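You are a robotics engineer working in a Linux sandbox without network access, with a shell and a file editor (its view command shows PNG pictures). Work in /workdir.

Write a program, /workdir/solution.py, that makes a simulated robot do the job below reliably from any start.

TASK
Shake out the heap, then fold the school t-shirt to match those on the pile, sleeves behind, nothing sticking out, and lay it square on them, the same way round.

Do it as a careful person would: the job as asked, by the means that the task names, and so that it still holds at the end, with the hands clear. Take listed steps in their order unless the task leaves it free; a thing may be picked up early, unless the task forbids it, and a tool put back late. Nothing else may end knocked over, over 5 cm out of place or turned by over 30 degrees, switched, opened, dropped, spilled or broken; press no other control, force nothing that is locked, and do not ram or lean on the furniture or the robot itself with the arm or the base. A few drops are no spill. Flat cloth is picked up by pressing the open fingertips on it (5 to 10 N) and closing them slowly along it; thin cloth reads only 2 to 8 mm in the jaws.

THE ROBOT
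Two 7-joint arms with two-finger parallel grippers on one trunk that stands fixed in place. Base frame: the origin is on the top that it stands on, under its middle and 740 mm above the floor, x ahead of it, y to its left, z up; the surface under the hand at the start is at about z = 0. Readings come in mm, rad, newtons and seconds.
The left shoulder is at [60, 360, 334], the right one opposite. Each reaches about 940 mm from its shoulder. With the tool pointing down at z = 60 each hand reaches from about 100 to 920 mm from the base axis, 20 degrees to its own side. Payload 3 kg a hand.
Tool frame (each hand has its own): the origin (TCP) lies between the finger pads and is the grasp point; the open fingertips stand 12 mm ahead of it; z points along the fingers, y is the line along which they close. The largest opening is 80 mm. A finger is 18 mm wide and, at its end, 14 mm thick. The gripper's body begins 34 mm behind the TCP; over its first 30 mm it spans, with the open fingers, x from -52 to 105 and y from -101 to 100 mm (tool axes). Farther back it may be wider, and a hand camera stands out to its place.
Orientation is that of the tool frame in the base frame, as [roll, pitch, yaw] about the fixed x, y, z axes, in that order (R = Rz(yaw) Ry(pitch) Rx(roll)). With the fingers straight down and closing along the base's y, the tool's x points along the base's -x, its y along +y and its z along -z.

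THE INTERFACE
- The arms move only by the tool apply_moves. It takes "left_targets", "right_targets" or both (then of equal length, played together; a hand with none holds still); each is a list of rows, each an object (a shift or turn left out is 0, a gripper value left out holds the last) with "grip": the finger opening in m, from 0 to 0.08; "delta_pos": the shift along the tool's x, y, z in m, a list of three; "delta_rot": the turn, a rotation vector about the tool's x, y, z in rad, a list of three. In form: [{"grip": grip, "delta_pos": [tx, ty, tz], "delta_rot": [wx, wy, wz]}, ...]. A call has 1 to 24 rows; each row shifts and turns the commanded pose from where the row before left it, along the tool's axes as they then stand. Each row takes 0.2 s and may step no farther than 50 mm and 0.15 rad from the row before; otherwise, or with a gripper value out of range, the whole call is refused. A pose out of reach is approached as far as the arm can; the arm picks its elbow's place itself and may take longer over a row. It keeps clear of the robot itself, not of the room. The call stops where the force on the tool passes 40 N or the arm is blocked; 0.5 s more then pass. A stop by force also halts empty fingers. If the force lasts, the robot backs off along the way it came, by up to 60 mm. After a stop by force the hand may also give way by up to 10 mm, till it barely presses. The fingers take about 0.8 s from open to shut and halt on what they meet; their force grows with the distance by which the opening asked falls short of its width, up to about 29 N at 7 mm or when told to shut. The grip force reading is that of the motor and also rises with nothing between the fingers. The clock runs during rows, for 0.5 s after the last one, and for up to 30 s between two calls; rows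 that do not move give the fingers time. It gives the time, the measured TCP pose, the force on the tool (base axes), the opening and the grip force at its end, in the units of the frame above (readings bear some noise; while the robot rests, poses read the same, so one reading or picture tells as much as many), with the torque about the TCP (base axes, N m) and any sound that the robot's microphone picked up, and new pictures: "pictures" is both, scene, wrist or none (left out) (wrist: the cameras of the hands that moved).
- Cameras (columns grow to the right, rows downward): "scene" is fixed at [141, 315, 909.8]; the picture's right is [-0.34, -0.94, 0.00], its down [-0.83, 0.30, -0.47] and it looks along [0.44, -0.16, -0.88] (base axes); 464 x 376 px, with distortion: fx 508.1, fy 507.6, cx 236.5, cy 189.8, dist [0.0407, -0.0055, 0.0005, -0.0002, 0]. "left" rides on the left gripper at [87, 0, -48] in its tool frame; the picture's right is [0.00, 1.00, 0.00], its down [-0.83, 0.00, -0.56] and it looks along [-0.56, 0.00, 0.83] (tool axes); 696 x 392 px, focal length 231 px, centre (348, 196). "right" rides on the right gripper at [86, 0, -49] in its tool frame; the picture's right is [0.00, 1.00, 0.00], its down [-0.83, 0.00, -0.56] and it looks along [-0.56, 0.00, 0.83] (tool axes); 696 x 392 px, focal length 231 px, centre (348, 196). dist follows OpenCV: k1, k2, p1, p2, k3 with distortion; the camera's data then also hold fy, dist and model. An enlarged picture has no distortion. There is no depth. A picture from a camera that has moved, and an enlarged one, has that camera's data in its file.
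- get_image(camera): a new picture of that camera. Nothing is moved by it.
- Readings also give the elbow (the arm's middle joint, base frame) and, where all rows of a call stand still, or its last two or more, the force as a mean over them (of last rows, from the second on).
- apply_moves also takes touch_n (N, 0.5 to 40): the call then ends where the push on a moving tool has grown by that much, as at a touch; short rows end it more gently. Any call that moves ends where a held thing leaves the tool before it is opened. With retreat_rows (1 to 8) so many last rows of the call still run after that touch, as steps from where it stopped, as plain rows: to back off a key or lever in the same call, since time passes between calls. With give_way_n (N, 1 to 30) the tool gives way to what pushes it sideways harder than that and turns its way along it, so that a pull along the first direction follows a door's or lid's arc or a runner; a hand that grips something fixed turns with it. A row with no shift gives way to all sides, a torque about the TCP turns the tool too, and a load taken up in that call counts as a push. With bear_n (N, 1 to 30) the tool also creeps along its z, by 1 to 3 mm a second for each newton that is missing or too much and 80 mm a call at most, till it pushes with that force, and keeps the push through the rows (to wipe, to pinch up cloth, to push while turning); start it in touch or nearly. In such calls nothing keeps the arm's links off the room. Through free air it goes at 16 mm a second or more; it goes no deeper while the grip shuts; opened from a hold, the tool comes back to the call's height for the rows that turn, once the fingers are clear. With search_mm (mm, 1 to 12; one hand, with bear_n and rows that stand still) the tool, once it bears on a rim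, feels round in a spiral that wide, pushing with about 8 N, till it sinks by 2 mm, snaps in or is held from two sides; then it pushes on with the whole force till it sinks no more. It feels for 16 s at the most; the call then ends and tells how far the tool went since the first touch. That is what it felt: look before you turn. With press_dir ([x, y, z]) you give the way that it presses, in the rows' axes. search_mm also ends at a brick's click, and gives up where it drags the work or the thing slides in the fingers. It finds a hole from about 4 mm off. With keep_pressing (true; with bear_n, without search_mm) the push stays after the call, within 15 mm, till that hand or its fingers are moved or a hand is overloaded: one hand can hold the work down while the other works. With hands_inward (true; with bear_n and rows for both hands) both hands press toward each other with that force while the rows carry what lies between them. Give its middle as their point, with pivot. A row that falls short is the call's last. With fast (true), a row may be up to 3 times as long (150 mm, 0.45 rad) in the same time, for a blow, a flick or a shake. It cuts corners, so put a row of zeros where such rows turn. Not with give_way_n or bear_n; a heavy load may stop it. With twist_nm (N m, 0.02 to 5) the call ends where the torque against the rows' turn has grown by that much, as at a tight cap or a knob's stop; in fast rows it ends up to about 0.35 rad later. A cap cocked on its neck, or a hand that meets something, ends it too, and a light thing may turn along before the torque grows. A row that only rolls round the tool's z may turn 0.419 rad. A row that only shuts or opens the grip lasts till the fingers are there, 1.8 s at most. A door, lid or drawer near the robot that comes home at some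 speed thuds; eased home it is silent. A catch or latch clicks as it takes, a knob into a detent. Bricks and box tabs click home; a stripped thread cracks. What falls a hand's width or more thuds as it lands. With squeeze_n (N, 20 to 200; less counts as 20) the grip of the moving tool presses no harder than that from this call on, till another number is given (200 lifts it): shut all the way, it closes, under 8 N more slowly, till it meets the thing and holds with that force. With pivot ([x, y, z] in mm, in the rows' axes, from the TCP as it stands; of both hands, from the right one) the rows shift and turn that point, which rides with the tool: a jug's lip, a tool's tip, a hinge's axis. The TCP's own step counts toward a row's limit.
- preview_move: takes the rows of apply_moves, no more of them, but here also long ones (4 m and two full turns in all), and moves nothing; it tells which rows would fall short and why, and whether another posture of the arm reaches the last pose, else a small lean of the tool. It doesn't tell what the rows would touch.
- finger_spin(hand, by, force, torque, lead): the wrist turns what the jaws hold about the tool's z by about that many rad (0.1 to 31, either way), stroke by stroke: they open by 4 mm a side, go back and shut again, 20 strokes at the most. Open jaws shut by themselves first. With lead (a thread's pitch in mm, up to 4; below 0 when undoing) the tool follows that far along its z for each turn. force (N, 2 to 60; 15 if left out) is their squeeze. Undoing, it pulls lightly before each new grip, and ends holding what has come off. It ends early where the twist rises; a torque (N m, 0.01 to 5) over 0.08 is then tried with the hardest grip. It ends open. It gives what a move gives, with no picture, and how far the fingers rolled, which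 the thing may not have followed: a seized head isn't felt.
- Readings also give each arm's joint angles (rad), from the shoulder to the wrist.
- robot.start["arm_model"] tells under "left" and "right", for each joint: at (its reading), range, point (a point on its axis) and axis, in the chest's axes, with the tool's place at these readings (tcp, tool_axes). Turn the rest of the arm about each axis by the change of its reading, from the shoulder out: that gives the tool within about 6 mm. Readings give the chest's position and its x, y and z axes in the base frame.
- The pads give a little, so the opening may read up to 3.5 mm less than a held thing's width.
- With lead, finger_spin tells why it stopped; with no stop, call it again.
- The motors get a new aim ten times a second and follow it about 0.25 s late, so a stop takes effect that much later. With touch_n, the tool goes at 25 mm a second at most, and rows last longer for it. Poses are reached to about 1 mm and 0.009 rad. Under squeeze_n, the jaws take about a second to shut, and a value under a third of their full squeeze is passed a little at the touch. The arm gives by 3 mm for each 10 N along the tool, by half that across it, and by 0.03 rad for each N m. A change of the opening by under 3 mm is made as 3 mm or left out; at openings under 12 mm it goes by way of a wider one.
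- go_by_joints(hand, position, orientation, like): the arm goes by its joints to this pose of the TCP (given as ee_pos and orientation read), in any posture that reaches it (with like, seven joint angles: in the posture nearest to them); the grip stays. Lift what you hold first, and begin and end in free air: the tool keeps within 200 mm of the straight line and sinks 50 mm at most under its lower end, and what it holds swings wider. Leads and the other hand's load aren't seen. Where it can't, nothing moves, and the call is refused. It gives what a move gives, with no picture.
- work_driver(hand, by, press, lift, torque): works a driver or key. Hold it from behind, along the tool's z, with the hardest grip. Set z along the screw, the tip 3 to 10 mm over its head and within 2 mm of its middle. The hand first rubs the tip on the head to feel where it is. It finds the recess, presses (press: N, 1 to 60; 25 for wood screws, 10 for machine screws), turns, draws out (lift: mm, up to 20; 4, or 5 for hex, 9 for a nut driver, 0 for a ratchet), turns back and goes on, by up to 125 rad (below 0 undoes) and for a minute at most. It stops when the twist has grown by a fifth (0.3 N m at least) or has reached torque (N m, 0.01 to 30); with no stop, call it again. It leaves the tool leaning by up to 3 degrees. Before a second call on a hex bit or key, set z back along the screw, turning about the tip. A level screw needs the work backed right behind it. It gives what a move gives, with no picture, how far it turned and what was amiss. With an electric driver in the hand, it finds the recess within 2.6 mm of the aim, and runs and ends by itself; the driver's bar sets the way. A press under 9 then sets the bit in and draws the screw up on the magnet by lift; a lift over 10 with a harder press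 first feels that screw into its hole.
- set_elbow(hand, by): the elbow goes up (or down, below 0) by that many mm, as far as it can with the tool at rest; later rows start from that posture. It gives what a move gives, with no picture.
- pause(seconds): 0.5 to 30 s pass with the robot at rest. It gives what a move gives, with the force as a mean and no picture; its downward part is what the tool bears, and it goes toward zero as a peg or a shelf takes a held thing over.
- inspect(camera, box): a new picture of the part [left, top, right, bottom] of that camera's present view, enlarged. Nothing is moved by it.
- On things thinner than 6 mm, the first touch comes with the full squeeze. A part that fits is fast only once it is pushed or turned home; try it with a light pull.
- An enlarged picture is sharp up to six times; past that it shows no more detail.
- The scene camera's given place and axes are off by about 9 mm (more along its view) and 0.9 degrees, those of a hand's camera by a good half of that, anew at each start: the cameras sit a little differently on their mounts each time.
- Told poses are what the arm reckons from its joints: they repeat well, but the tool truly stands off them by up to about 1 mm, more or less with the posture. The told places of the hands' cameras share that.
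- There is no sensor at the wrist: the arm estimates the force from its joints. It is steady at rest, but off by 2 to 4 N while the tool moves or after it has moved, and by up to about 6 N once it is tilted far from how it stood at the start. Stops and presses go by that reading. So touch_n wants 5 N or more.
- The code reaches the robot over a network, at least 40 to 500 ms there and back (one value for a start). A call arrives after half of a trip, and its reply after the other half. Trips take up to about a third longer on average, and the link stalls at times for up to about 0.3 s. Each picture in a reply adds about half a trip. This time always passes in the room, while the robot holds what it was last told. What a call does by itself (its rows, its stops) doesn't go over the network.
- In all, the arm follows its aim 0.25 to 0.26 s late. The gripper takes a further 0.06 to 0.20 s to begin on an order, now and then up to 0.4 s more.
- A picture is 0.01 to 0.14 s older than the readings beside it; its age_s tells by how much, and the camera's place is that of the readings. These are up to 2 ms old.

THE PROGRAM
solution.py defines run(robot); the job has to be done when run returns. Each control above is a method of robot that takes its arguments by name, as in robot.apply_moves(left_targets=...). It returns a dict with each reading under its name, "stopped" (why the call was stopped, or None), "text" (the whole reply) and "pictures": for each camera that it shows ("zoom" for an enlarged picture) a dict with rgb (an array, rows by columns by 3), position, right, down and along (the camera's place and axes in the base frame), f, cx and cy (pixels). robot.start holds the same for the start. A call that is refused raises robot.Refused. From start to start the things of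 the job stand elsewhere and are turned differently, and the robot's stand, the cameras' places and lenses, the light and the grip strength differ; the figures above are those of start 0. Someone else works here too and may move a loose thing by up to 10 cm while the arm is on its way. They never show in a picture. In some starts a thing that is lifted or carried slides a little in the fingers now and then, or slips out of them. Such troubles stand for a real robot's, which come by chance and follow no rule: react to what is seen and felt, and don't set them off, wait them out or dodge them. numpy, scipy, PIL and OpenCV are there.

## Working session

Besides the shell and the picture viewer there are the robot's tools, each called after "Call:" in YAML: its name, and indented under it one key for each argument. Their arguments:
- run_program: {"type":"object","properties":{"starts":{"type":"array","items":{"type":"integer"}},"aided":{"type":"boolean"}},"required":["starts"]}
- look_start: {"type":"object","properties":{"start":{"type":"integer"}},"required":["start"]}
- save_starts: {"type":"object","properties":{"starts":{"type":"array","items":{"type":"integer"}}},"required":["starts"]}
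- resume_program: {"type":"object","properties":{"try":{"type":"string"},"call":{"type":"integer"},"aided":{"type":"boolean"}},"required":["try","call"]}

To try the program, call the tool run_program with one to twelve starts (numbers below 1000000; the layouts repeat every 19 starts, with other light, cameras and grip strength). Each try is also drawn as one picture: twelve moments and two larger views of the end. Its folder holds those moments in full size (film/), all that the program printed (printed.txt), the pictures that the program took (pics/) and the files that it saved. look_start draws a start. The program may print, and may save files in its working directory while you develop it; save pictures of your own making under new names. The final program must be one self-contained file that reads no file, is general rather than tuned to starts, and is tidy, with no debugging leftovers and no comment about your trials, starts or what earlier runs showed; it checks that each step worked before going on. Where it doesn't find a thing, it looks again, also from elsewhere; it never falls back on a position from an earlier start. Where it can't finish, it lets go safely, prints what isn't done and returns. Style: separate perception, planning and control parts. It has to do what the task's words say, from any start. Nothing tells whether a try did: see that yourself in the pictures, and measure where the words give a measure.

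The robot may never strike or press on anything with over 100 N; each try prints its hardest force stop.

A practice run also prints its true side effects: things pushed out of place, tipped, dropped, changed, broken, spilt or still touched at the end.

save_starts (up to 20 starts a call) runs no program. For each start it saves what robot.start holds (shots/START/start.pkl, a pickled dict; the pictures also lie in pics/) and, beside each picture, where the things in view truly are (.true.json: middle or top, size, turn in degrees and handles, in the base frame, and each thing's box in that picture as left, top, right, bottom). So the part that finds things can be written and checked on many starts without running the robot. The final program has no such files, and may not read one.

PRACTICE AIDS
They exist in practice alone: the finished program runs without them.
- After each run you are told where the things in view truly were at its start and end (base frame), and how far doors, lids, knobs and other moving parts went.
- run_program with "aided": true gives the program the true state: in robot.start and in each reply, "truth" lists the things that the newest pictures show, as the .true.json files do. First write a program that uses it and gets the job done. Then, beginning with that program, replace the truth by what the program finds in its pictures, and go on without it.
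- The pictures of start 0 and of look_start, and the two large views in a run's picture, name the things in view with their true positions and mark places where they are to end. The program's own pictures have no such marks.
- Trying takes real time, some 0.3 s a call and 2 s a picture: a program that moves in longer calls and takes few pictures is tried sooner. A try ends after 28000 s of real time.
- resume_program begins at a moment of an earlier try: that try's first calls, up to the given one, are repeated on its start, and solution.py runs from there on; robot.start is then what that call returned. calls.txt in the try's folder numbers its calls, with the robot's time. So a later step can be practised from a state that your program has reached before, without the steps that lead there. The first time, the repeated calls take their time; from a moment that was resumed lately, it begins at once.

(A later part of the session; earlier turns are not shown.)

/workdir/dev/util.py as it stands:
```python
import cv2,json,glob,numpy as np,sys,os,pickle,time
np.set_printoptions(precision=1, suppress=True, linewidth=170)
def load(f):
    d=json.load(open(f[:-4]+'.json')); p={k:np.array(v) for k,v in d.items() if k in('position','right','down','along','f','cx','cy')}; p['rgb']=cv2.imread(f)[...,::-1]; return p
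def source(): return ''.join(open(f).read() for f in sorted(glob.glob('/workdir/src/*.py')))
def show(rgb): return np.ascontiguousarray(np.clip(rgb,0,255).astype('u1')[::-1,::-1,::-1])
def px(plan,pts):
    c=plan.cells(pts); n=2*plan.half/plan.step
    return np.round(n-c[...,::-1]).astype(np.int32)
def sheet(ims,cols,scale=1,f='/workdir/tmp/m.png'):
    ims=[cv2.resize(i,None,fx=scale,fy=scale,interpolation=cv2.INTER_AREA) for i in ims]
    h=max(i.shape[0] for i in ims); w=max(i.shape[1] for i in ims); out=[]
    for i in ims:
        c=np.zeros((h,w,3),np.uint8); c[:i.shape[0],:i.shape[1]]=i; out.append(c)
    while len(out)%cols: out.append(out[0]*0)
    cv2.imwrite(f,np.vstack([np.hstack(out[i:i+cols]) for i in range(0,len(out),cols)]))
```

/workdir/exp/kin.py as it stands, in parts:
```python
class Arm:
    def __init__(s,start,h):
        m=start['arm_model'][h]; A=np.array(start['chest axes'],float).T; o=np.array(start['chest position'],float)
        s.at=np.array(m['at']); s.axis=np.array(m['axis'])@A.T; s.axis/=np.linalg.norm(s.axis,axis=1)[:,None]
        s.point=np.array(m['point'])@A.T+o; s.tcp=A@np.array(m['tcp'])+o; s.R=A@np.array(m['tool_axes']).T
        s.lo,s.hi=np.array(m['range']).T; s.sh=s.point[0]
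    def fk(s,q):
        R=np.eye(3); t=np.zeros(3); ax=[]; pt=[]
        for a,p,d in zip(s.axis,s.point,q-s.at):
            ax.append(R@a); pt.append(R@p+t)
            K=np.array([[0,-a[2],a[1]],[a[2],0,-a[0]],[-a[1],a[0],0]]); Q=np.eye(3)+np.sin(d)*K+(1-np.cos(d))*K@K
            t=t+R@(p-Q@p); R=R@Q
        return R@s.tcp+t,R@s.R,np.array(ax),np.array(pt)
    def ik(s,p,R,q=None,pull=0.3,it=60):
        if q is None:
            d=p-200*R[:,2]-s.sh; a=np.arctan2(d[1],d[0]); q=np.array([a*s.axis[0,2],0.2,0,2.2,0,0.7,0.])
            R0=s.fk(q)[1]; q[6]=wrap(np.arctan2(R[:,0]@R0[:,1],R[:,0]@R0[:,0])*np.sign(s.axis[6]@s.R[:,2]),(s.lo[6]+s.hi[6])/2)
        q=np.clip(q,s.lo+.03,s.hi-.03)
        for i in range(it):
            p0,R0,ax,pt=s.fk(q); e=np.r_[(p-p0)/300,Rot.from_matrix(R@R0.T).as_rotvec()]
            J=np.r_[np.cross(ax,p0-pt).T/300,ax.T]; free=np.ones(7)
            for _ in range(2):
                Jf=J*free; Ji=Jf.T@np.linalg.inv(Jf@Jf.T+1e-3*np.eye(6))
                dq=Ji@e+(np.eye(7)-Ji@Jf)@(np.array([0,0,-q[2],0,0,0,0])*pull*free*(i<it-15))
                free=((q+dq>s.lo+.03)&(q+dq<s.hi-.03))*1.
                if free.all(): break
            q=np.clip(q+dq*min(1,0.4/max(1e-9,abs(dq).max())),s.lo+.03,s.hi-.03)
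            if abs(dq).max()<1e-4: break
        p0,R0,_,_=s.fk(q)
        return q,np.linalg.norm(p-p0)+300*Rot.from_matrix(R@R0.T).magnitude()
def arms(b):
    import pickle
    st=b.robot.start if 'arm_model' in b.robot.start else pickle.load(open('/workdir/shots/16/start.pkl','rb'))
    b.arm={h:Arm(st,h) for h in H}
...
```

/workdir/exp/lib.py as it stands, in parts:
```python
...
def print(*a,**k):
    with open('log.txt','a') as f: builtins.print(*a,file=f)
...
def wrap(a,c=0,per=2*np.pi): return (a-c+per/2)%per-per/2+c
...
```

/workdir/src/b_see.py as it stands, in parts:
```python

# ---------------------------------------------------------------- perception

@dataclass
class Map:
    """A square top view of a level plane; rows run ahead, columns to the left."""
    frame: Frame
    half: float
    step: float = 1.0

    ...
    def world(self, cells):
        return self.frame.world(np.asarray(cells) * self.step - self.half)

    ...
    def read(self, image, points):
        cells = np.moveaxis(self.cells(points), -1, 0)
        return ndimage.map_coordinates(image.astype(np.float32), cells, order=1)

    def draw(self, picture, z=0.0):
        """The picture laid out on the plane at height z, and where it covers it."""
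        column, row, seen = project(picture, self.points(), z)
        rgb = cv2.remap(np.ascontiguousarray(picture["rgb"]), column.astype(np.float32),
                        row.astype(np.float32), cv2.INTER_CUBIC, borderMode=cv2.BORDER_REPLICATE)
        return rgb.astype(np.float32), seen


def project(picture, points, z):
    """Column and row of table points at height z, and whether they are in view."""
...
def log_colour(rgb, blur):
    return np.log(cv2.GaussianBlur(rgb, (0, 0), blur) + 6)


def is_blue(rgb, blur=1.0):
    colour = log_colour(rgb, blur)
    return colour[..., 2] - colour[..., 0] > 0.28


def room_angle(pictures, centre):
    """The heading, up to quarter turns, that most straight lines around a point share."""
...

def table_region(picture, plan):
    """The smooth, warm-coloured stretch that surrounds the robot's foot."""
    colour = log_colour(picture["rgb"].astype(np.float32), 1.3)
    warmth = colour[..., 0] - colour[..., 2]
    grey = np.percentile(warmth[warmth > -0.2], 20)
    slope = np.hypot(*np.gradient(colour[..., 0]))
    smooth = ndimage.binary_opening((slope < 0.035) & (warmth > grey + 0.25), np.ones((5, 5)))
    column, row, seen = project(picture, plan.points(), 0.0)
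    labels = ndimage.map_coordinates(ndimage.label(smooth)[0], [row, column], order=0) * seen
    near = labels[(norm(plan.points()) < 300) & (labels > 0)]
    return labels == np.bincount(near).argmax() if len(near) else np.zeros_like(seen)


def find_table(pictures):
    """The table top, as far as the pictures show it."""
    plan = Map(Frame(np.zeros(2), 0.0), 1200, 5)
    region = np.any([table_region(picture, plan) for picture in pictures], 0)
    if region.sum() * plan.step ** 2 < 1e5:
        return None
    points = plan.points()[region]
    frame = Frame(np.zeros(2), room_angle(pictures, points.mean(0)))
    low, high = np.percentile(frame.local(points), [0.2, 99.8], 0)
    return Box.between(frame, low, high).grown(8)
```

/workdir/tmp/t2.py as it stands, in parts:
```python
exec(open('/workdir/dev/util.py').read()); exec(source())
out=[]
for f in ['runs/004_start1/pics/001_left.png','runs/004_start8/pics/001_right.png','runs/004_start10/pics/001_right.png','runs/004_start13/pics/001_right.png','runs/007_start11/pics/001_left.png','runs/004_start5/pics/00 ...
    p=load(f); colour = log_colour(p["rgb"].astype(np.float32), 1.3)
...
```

View /workdir/tmp/m.png

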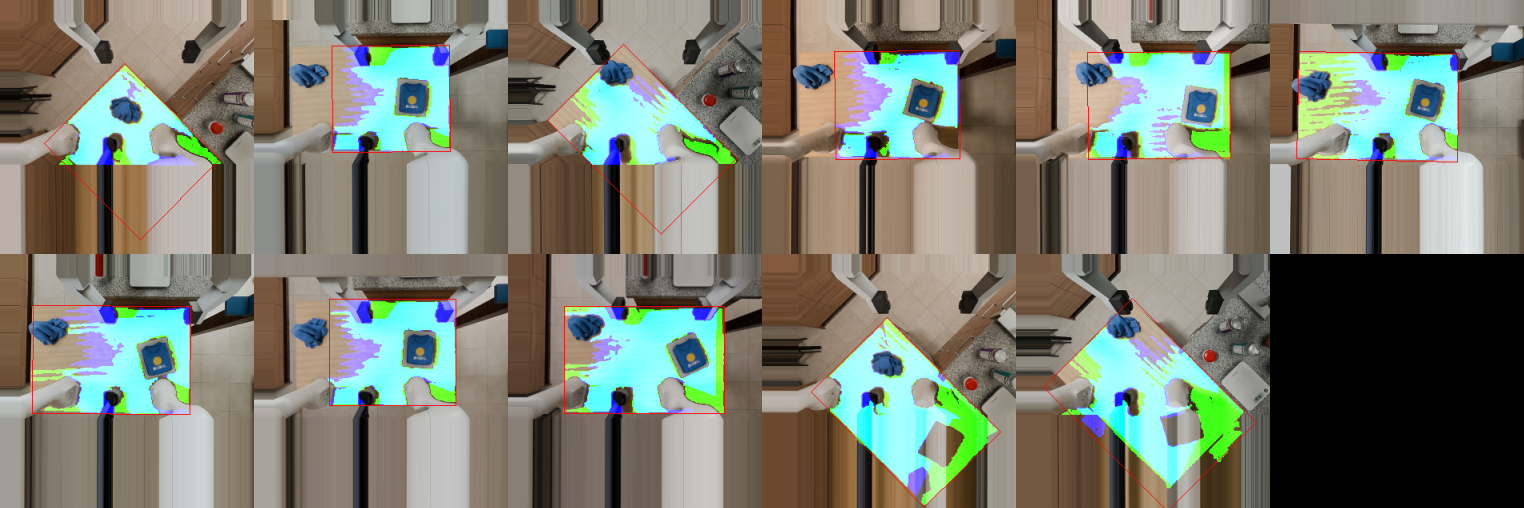

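```bash
cd /workdir; python3 - <<'EOF'
s=open('src/b_see.py').read()
i=s.index('def table_region')
s=s[:i]+'''def table_region(picture, plan):
    """The smooth, warm-coloured stretch that surrounds the robot's foot, and what is in view."""
    colour = log_colour(picture["rgb"].astype(np.float32), 1.3)
    warmth = colour[..., 0] - colour[..., 2]
    grey = np.percentile(warmth[warmth > -0.2], 20)
    slope = np.hypot(*np.gradient(colour[..., 0]))
    smooth = ndimage.binary_opening((slope < 0.035) & (warmth > grey + 0.25), np.ones((5, 5)))
    column, row, seen = project(picture, plan.points(), 0.0)
    labels = ndimage.map_coordinates(ndimage.label(smooth)[0], [row, column], order=0) * seen
    near = labels[(norm(plan.points()) < 400) & (labels > 0)]
    return labels == (np.bincount(near).argmax() if len(near) else -1), seen


def find_table(pictures):
    """The table top, as far as the pictures agree on it, or None."""
    plan = Map(Frame(np.zeros(2), 0.0), 1200, 5)
    votes, views = np.sum([table_region(picture, plan) for picture in pictures], 0)
    points = plan.points()[votes >= np.clip(views, 1, 2)]
    if len(points) * plan.step ** 2 < 1e5:
        return None
    frame = Frame(np.zeros(2), room_angle(pictures, points.mean(0)))
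    low, high = np.percentile(frame.local(points), [0.1, 99.9], 0)
    return Box.between(frame, low, high).grown(10)


@dataclass
class Patch:
    """One connected piece of blue cloth in a top view."""
    plan: Map
    rgb: np.ndarray
    mask: np.ndarray
    whole: bool

    def __post_init__(self):
        self.area = self.mask.sum() * self.plan.step ** 2
        self.centre = self.plan.world(np.argwhere(self.mask).mean(0))
        contours = cv2.findContours(self.mask.astype(np.uint8), cv2.RETR_EXTERNAL, cv2.CHAIN_APPROX_NONE)[0]
        ring = self.plan.world(max(contours, key=len)[:, 0, ::-1])
        ring = ndimage.gaussian_filter1d(ring, 1.5, axis=0, mode="wrap")
        if cv2.contourArea(ring.astype(np.float32), True) < 0:
            ring = ring[::-1]
        along = np.r_[0, np.cumsum(norm(np.diff(ring, axis=0)))]
        ticks = np.arange(0, along[-1], RING_STEP)
        self.ring = np.stack([np.interp(ticks, along, c) for c in ring.T], -1)

    def box(self):
        """The smallest rectangle around it, heading along its longer sides."""
        centre, size, degrees = cv2.minAreaRect(self.ring.astype(np.float32))
        angle = np.radians(degrees) + (np.pi / 2 if size[0] < size[1] else 0)
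        return Box(Frame(np.array(centre), angle), np.array(sorted(size, reverse=True)))

    def marks(self):
        """The points of the chest print that show: those of the disc, and those of the lettering."""
        colour = log_colour(self.rgb, 0.8 / self.plan.step)
        inner = ndimage.binary_erosion(self.mask, iterations=max(1, int(4 / self.plan.step)))
        pale = inner & (colour[..., 0] > np.median(colour[..., 0][self.mask]) + 0.6)
        warmth = colour[..., 0] - colour[..., 2]
        disc = ndimage.binary_opening(pale & (warmth > 0.35), iterations=max(1, int(2 / self.plan.step)))
        rim = ndimage.binary_dilation(disc, iterations=max(2, int(7 / self.plan.step)))
        return [self.plan.world(np.argwhere(m)) for m in (disc, pale & ~rim & (warmth > -0.3))]


def find_patches(picture, plan, z, allowed=None):
    """The pieces of blue cloth in a picture, taken to lie at height z, largest first."""
    rgb, seen = plan.draw(picture, z)
    blue = is_blue(rgb, 1.0 / plan.step) & seen
    if allowed is not None:
        blue &= allowed(plan.points())
    labels, count = ndimage.label(ndimage.binary_opening(ndimage.binary_fill_holes(blue), iterations=2))
    unseen = ~ndimage.binary_erosion(seen, iterations=3)
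    masks = [labels == k for k in range(1, count + 1)]
    patches = [Patch(plan, rgb, m, not (m & unseen).any()) for m in masks if m.sum() * plan.step ** 2 > 6000]
    return sorted(patches, key=lambda patch: -patch.area)


def printed_box(patch):
    """The rectangle of a folded shirt that lies front up, heading toward its collar, or None."""
    box = patch.box()
    disc, letters = patch.marks()
    cell = patch.plan.step ** 2
    if len(disc) * cell < 500 or len(letters) * cell < 100 or patch.area < 0.8 * box.size.prod():
        return None
    quarters = round(wrap(heading(disc.mean(0) - np.median(letters, 0)) - box.frame.angle) / (np.pi / 2))
    size = box.size[::-1] if quarters % 2 else box.size
    return Box(Frame(box.frame.origin, wrap(box.frame.angle + quarters * np.pi / 2)), size)


def find_pile(patches):
    """The pile among the patches: a folded shirt with a pale board showing around it."""
    for patch in patches:
        box = printed_box(patch)
        if box is None or not patch.whole or not 150 < box.size.min() < box.size.max() < 310:
            continue
        colour = log_colour(patch.rgb, 0.5)
        warmth = colour[..., 0] - colour[..., 2]
        away = box.distance(patch.plan.points())
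        board, beyond = warmth[(away > 2) & (away < 14)], warmth[(away > 45) & (away < 70)]
        if np.percentile(board, 35) < np.median(beyond) - 0.15:
            return box
    return None


def find_tips(patch):
    """Where the outline comes to a point, as indices of the ring."""
    ring, span = patch.ring, int(30 / RING_STEP)
    turn = wrap(heading(np.roll(ring, -span, 0) - ring) - heading(ring - np.roll(ring, span, 0)))
    peaks = signal.find_peaks(np.tile(turn, 3), height=0.6, distance=span * 0.8)[0] - len(ring)
    return peaks[(peaks >= 0) & (peaks < len(ring))]


def inward(patch, point):
    """The heading from a point of the outline into the cloth."""
    cells = np.argwhere(patch.mask)
    near = cells[norm(cells - patch.plan.cells(point)) * patch.plan.step < 45]
    return heading(patch.plan.world(near.mean(0)) - point)
'''
s=s.replace('''perception

@dataclass
class Map:''','''perception

RING_STEP = 2.0     # spacing of the points of an outline
PILE_TOP = 50.0


@dataclass
class Map:''')
open('src/b_see.py','w').write(s)
EOF
cat > src/d_arm.py <<'EOF'


# ------------------------------------------------------------------ planning
# A hand's pose is [x, y, z, yaw, lean]. At yaw 0 the fingers close along y and the camera
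# is on the near side; a lean above 0 tips the fingers toward the arm's own foot.

TOUCH = 15.0        # height of the tool point with the fingertips on flat cloth
HOVER = 130.0
CLEAR = 320.0       # things beside the table may stand this high
TRUNK_RADIUS, FOOT_RADIUS = 55.0, 95.0
HAND_BALLS = np.array([[0, 0, -12, 25], [0, 0, -78, 48], [0, 62, -72, 42], [0, -62, -72, 42],
                       [72, 0, -66, 38], [0, 0, -140, 50]], float)
HAND_CORNERS = np.array([[-45, 101, -36], [-45, -101, -36], [45, 101, -36], [45, -101, -36],
                         [105, 25, -34], [105, -25, -34], [-52, 0, -34]], float)


def pose(point, z, yaw, lean=0.0):
    return np.array([point[0], point[1], z, yaw, lean], float)


def fill_in(keys, parts=3):
    """A list of poses with more poses between its neighbours."""
    keys = np.asarray(keys)
    steps = np.arange(parts)[:, None] / parts
    between = keys[..., :-1, None, :] * (1 - steps) + keys[..., 1:, None, :] * steps
    return np.concatenate([between.reshape(*keys.shape[:-2], -1, 5), keys[..., -1:, :]], -2)


class Arm:
    """An arm held in the upright plane through its tool point."""

    def __init__(self, start, hand):
        model = start["arm_model"][hand]
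        axes, chest = np.array(start["chest axes"]), np.array(start["chest position"])
        point, axis = np.array(model["point"]) @ axes + chest, np.array(model["axis"]) @ axes
        upper, fore = point[3] - point[1], point[4] - point[3]
        to_tool = np.array(model["tcp"]) @ axes + chest - point[4]
        self.shoulder = point[0]
        self.upper, self.fore = norm(upper), norm(fore)
        self.cranks = np.arccos([abs(upper @ axis[2]) / self.upper, abs(fore @ axis[4]) / self.fore])
        self.length = abs(to_tool @ axis[6])
        self.offset = np.sqrt(to_tool @ to_tool - self.length ** 2)
        self.sense = np.sign(axis[0, 2])
        self.low, self.high = np.array(model["range"]).T

    def azimuth(self, points):
        return heading(np.asarray(points)[..., :2] - self.shoulder[:2])

    def radius(self, points):
        return norm(np.asarray(points)[..., :2] - self.shoulder[:2])

    def at(self, azimuth, radius, z, lean=0.0):
        return pose(self.shoulder[:2] + radius * unit(azimuth), z, azimuth, lean)

    def wrist(self, radius, z, lean):
        """How far the wrist stands out from the shoulder, and above it."""
        return (radius + self.length * np.sin(lean) - self.offset * np.cos(lean),
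                z - self.shoulder[2] + self.length * np.cos(lean) + self.offset * np.sin(lean))

    def eased(self, poses):
        """The poses, leaned just as much more as the arm needs to reach them with ease."""
        poses = np.array(poses, float)
        extra = np.arange(70) // 2 * 0.03 * (-1) ** np.arange(70)
        z = poses[..., 2:3]
        out, up = self.wrist(self.radius(poses)[..., None], z, poses[..., 4:5] + extra)
        span = np.hypot(out, up)
        easy = (span > np.interp(z, [20, 100], [222, 240])) & (span < 695) & (out > 150)
        poses[..., 4] += extra[easy.argmax(-1)]
        return poses

    def rotation(self, poses):
        yaw, lean = poses[..., 3].ravel(), poses[..., 4].ravel()
        tangent = np.c_[unit(self.azimuth(poses).ravel() + np.pi / 2), np.zeros_like(lean)]
        upright = Rotation.from_rotvec(np.outer(yaw, [0, 0, 1])).as_matrix() * [-1, 1, -1]
        return (Rotation.from_rotvec(tangent * lean[:, None]).as_matrix() @ upright).reshape(*poses.shape[:-1], 3, 3)

    def joints(self, poses):
        azimuth, lean = self.azimuth(poses), poses[..., 4]
        out, up = self.wrist(self.radius(poses), poses[..., 2], lean)
        span, a, b = np.hypot(out, up), self.upper, self.fore
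        at_shoulder = np.arccos(np.clip((a * a + span ** 2 - b * b) / (2 * a * span), -1, 1))
        at_elbow = np.arccos(np.clip((a * a + b * b - span ** 2) / (2 * a * b), -1, 1))
        lift = np.arctan2(out, up) - at_shoulder - self.cranks[0]
        bend = self.cranks.sum() + np.pi - at_elbow
        roll = wrap(self.sense * (azimuth - poses[..., 3]), (self.low[6] + self.high[6]) / 2)
        zero = np.zeros_like(lift)
        return np.stack([self.sense * azimuth, lift, zero, bend, zero, np.pi - lift - bend - lean, roll], -1)

    def reach_slack(self, poses):
        """How far the poses are from the limits of the arm, roughly in mm."""
        joints = self.joints(poses)
        span = np.hypot(*self.wrist(self.radius(poses), poses[..., 2], poses[..., 4]))
        turning = np.minimum(joints - self.low, self.high - joints)[..., [0, 1, 5, 6]].min(-1)
        return np.minimum(np.minimum(3 * (span - 218), 3 * (705 - span)), 150 * (turning - 0.08))

    def on_hand(self, poses, points):
        return poses[..., None, :3] + np.einsum("...ij,kj->...ki", self.rotation(poses), points)

    def balls(self, poses):
        """Balls that cover the hand (first) and the arm: centres and radii."""
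        radial = unit(self.azimuth(poses))

        def in_plane(out, up):
            return self.shoulder + np.concatenate([out[..., None] * radial, up[..., None]], -1)

        slope = self.joints(poses)[..., 1] + self.cranks[0]
        elbow = in_plane(self.upper * np.sin(slope), self.upper * np.cos(slope))
        wrist = in_plane(*self.wrist(self.radius(poses), poses[..., 2], poses[..., 4]))
        flange = poses[..., :3] - self.length * self.rotation(poses)[..., 2]
        links = [flange, wrist, (3 * wrist + elbow) / 4, (wrist + elbow) / 2, (wrist + 3 * elbow) / 4,
                 elbow, (2 * elbow + self.shoulder) / 3, (elbow + 2 * self.shoulder) / 3]
        centres = np.concatenate([self.on_hand(poses, HAND_BALLS[:, :3]), np.stack(links, -2)], -2)
        return centres, np.r_[HAND_BALLS[:, 3], 60, 68, 68, 68, 70, 80, 72, 72]


@dataclass
class Room:
    """What the arms and the cloth have to keep clear of."""
    arms: dict
    table: Box = None
    pile: Box = None

    def feet(self):
        return [arm.shoulder[:2] for arm in self.arms.values()]

    def free(self, points):
        """How far points of the table are from its rim and from all that stands on it."""
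        gaps = [-self.table.distance(points) - 15, self.pile.distance(points) - 25, norm(points) - TRUNK_RADIUS]
        return np.min(gaps + [norm(points - foot) - FOOT_RADIUS for foot in self.feet()], 0)

    def slack(self, hand, poses):
        """How much room one arm has to spare in these poses, the other arm aside."""
        arm = self.arms[hand]
        centres, radii = arm.balls(poses)
        gaps = [arm.reach_slack(poses), (norm(centres[..., :2]) - radii).min(-1) - TRUNK_RADIUS]
        for other in self.arms.values():
            count = len(HAND_BALLS) if other is arm else len(radii)
            away = centres[..., :count, :] - other.shoulder
            away[..., 2] = np.maximum(away[..., 2], 0)
            gaps.append((norm(away) - radii[:count]).min(-1) - FOOT_RADIUS)
        corners = arm.on_hand(poses, HAND_CORNERS)
        gaps.append(2 * (corners[..., 2].min(-1) - 20))
        if self.table is not None:
            rim = np.maximum(-self.table.distance(centres[..., :2]), centres[..., 2] - CLEAR) - radii
            gaps.append(rim.min(-1) - 8)
        if self.pile is not None:
            gaps.append(np.maximum(self.pile.distance(corners[..., :2]), corners[..., 2] - PILE_TOP).min(-1) - 10)
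        return np.min(gaps, 0)

    def gap(self, left, right):
        """The room between the two arms in these poses."""
        (a, radii), (b, _) = self.arms["left"].balls(left), self.arms["right"].balls(right)
        return (norm(a[..., :, None, :] - b[..., None, :, :]) - radii[:, None] - radii).min((-1, -2)) - 12

    def path_slack(self, hand, paths):
        """The least slack along each path, given by its key poses; also the paths filled in."""
        arm = self.arms[hand]
        dense = arm.eased(fill_in(paths))
        slack = self.slack(hand, dense).min(-1)
        jumps = np.abs(np.diff(arm.joints(dense)[..., [0, 6]], axis=-2)).max((-1, -2)) > np.pi
        tipped = ((np.abs(dense[..., 4]) > 0.04) & (dense[..., 2] < TOUCH + 1)).any(-1)
        return np.where(jumps | tipped, np.minimum(slack, -50), slack), dense

    def parked(self, hand):
        arm = self.arms[hand]
        return arm.at(0.45 * np.sign(arm.shoulder[1]), 350, 400)

    def choose(self, options, enough=25.0):
        """From each working hand's (cost, key poses) options, the best that can be done together.

        Gives (merit, {hand: key poses}), or None. A hand without options stays parked.
        """
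        count = len(next(iter(options.values()))[0][1])
        short = {}
        for hand in HANDS:
            costs, paths = map(np.array, zip(*options.get(hand, [(0.0, [self.parked(hand)] * count)])))
            slack, dense = self.path_slack(hand, paths)
            best = [k for k in np.argsort(costs - np.minimum(slack, enough))[:40] if slack[k] > 0][:7]
            if not best:
                return None
            short[hand] = costs[best], slack[best], dense[best], paths[best]
        (cost_l, slack_l, dense_l, _), (cost_r, slack_r, dense_r, _) = short["left"], short["right"]
        slack = np.minimum(self.gap(dense_l[:, None], dense_r[None]).min(-1), np.minimum.outer(slack_l, slack_r))
        merit = np.where(slack > 0, np.minimum(slack, enough) - np.add.outer(cost_l, cost_r), -np.inf)
        if not np.isfinite(merit.max()):
            return None
        picks = dict(zip(HANDS, np.unravel_index(merit.argmax(), merit.shape)))
        return merit.max(), {hand: short[hand][3][picks[hand]] for hand in options}

    def swing(self, hand, start, goal, count=9):
        """Key poses of an empty hand from start to goal, going round its own foot."""
        arm = self.arms[hand]
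        ends = np.array([start, goal])
        polar = np.c_[arm.azimuth(ends), arm.radius(ends), ends[:, 2], ends[:, 4], arm.joints(ends)[:, 6]]
        steps = np.linspace(polar[0], polar[1], count)
        keys = np.array([arm.at(*step[:4]) for step in steps])
        keys[:, 3] -= arm.sense * steps[:, 4]
        return keys

    def routes(self, start, goal):
        """Ways for both empty hands from start to goal, with their slack, the simplest first."""
        park = {hand: self.parked(hand) for hand in HANDS}
        stops = [[]]
        for one, other in (HANDS, HANDS[::-1]):
            stops.append([{one: goal[one], other: start[other]}])
        for one, other in (HANDS, HANDS[::-1]):
            stops.append([{one: start[one], other: park[other]}, {one: goal[one], other: park[other]}])
        for first, last in itertools.product(HANDS, HANDS):
            stops.append([{**start, first: park[first]}, park, {**goal, last: park[last]}])
        for between in stops:
            stations = [start, *between, goal]
            paths = {hand: np.concatenate([self.swing(hand, a[hand], b[hand]) for a, b in zip(stations, stations[1:])])
                     for hand in HANDS}
            eased = {hand: self.arms[hand].eased(paths[hand]) for hand in HANDS}
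            slack = np.min([self.gap(eased["left"], eased["right"])] + [self.slack(h, eased[h]) for h in HANDS], 0)
            yield slack.min() - min(slack[0], slack[-1], 12) + 1, paths

    def route(self, start, goal):
        tried = []
        for slack, paths in self.routes(start, goal):
            if slack > 0:
                return paths
            tried.append((slack, paths))
        slack, paths = max(tried, key=lambda pair: pair[0])
        if slack < -20:
            raise Trouble("no clear way for the arms")
        return paths
EOF
cat > tmp/t.py <<'EOF'
exec(open('/workdir/dev/util.py').read()); exec(source())
st=pickle.load(open('/workdir/shots/16/start.pkl','rb')); A={h:Arm(st,h) for h in HANDS}
print(vars(A['left']))
exec(open('exp/kin.py').read().replace('class Arm','class Arm2')); from scipy.spatial.transform import Rotation as Rot
for h in HANDS:
  B=Arm2(st,h)
  for p in [pose([545,82],38,-1.2),pose([300,-100],300,0.7,0.4)]:
    q=A[h].joints(p); pp,R,_,_=B.fk(q); print(h,np.round(q,2).tolist(),pp,np.abs(R-A[h].rotation(p)).max())
for d in sorted(glob.glob('runs/004_*')+['runs/007_start1','runs/007_start11']):
    ps=[load(f) for f in sorted(glob.glob(f'{d}/pics/00[1-4]_[lr]*.png'))]
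    t=find_table(ps); m=Map(Frame(np.array([100.,-100]),0),900,2.5); r=[]
    for p in ps:
        pa=find_patches(p,m,40,lambda x:t.distance(x)<300); b=find_pile(pa)
        if b: r.append(np.r_[b.frame.origin,np.degrees(b.frame.angle),b.size].round())
    print(d,t.size,t.corners().round().tolist()[0],*r)
EOF
python3 tmp/t.py
```

```text
{'shoulder': array([ 60.3, 360. , 334.1]), 'upper': np.float64(326.5963096386069), 'fore': np.float64(392.81426211839306), 'cranks': array([0.3, 0.2]), 'length': np.float64(207.00055000008805), 'offset': np.float64(88.00558811174815), 'sense': np.float64(-1.0), 'low': array([-2.9, -1.7, -2.9,  0.1, -2.9, -0.6, -3.6]), 'high': array([2.9, 1.7, 2.9, 3. , 2.9, 3.1, 2.1])}
left [0.52, 0.55, 0.0, 2.16, 0.0, 0.43, -0.68] [544.9  81.7  38. ] 0.0004149052112438212
left [1.09, 0.19, 0.0, 1.87, 0.0, 0.69, 1.79] [ 374.2 -243.1  368.6] 0.7601171633347139
right [0.74, 0.75, 0.0, 1.76, 0.0, 0.63, 1.94] [545.2  81.8  38. ] 0.0004971000650016988
right [0.83, -0.3, 0.0, 2.44, 0.0, 0.61, 0.13] [409.5  18.3 368.5] 0.7726683514549635
runs/004_start1 [ 797.8 1027.6] [572.0, -82.0]
runs/004_start10 [790. 870.] [705.0, 255.0] [ 318. -320.   -5.  221.  203.] [ 322. -329.   -3.  214.  180.]
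runs/004_start11 [ 812.  1211.5] [717.0, -22.0]
runs/004_start13 [790. 900.] [655.0, 280.0] [ 300. -348.  -16.  223.  205.] [ 300. -354.  -14.  213.  181.]
runs/004_start17 [ 803.5 1044.5] [655.0, 285.0] [ 267. -508.   -9.  215.  209.] [ 262. -515.   -8.  216.  188.]
runs/004_start2 [ 811.6 1048.6] [673.0, 477.0] [ 300. -300.  -15.  221.  199.] [ 305. -310.  -13.  215.  179.]
runs/004_start3 [796.3 955.5] [653.0, 376.0] [ 280. -311.   15.  220.  200.] [ 276. -318.   16.  217.  180.]
runs/004_start5 [795. 955.] [705.0, 295.0] [ 337. -375.   -6.  219.  203.] [ 339. -383.   -3.  215.  182.]
runs/004_start8 [ 800. 1190.] [655.0, 415.0] [ 294. -471.   26.  214.  204.] [ 298. -492.   26.  215.  184.]
runs/007_start1 [ 794.3 1020.6] [572.0, -82.0] [-373. -486.  -28.  226.  180.] [-371. -484.  -29.  214.  179.]
runs/007_start11 [ 879.1 1200.9] [719.0, -20.0] [-244. -388.  -73.  225.  191.] [-240. -395.  -72.  220.  183.]
```

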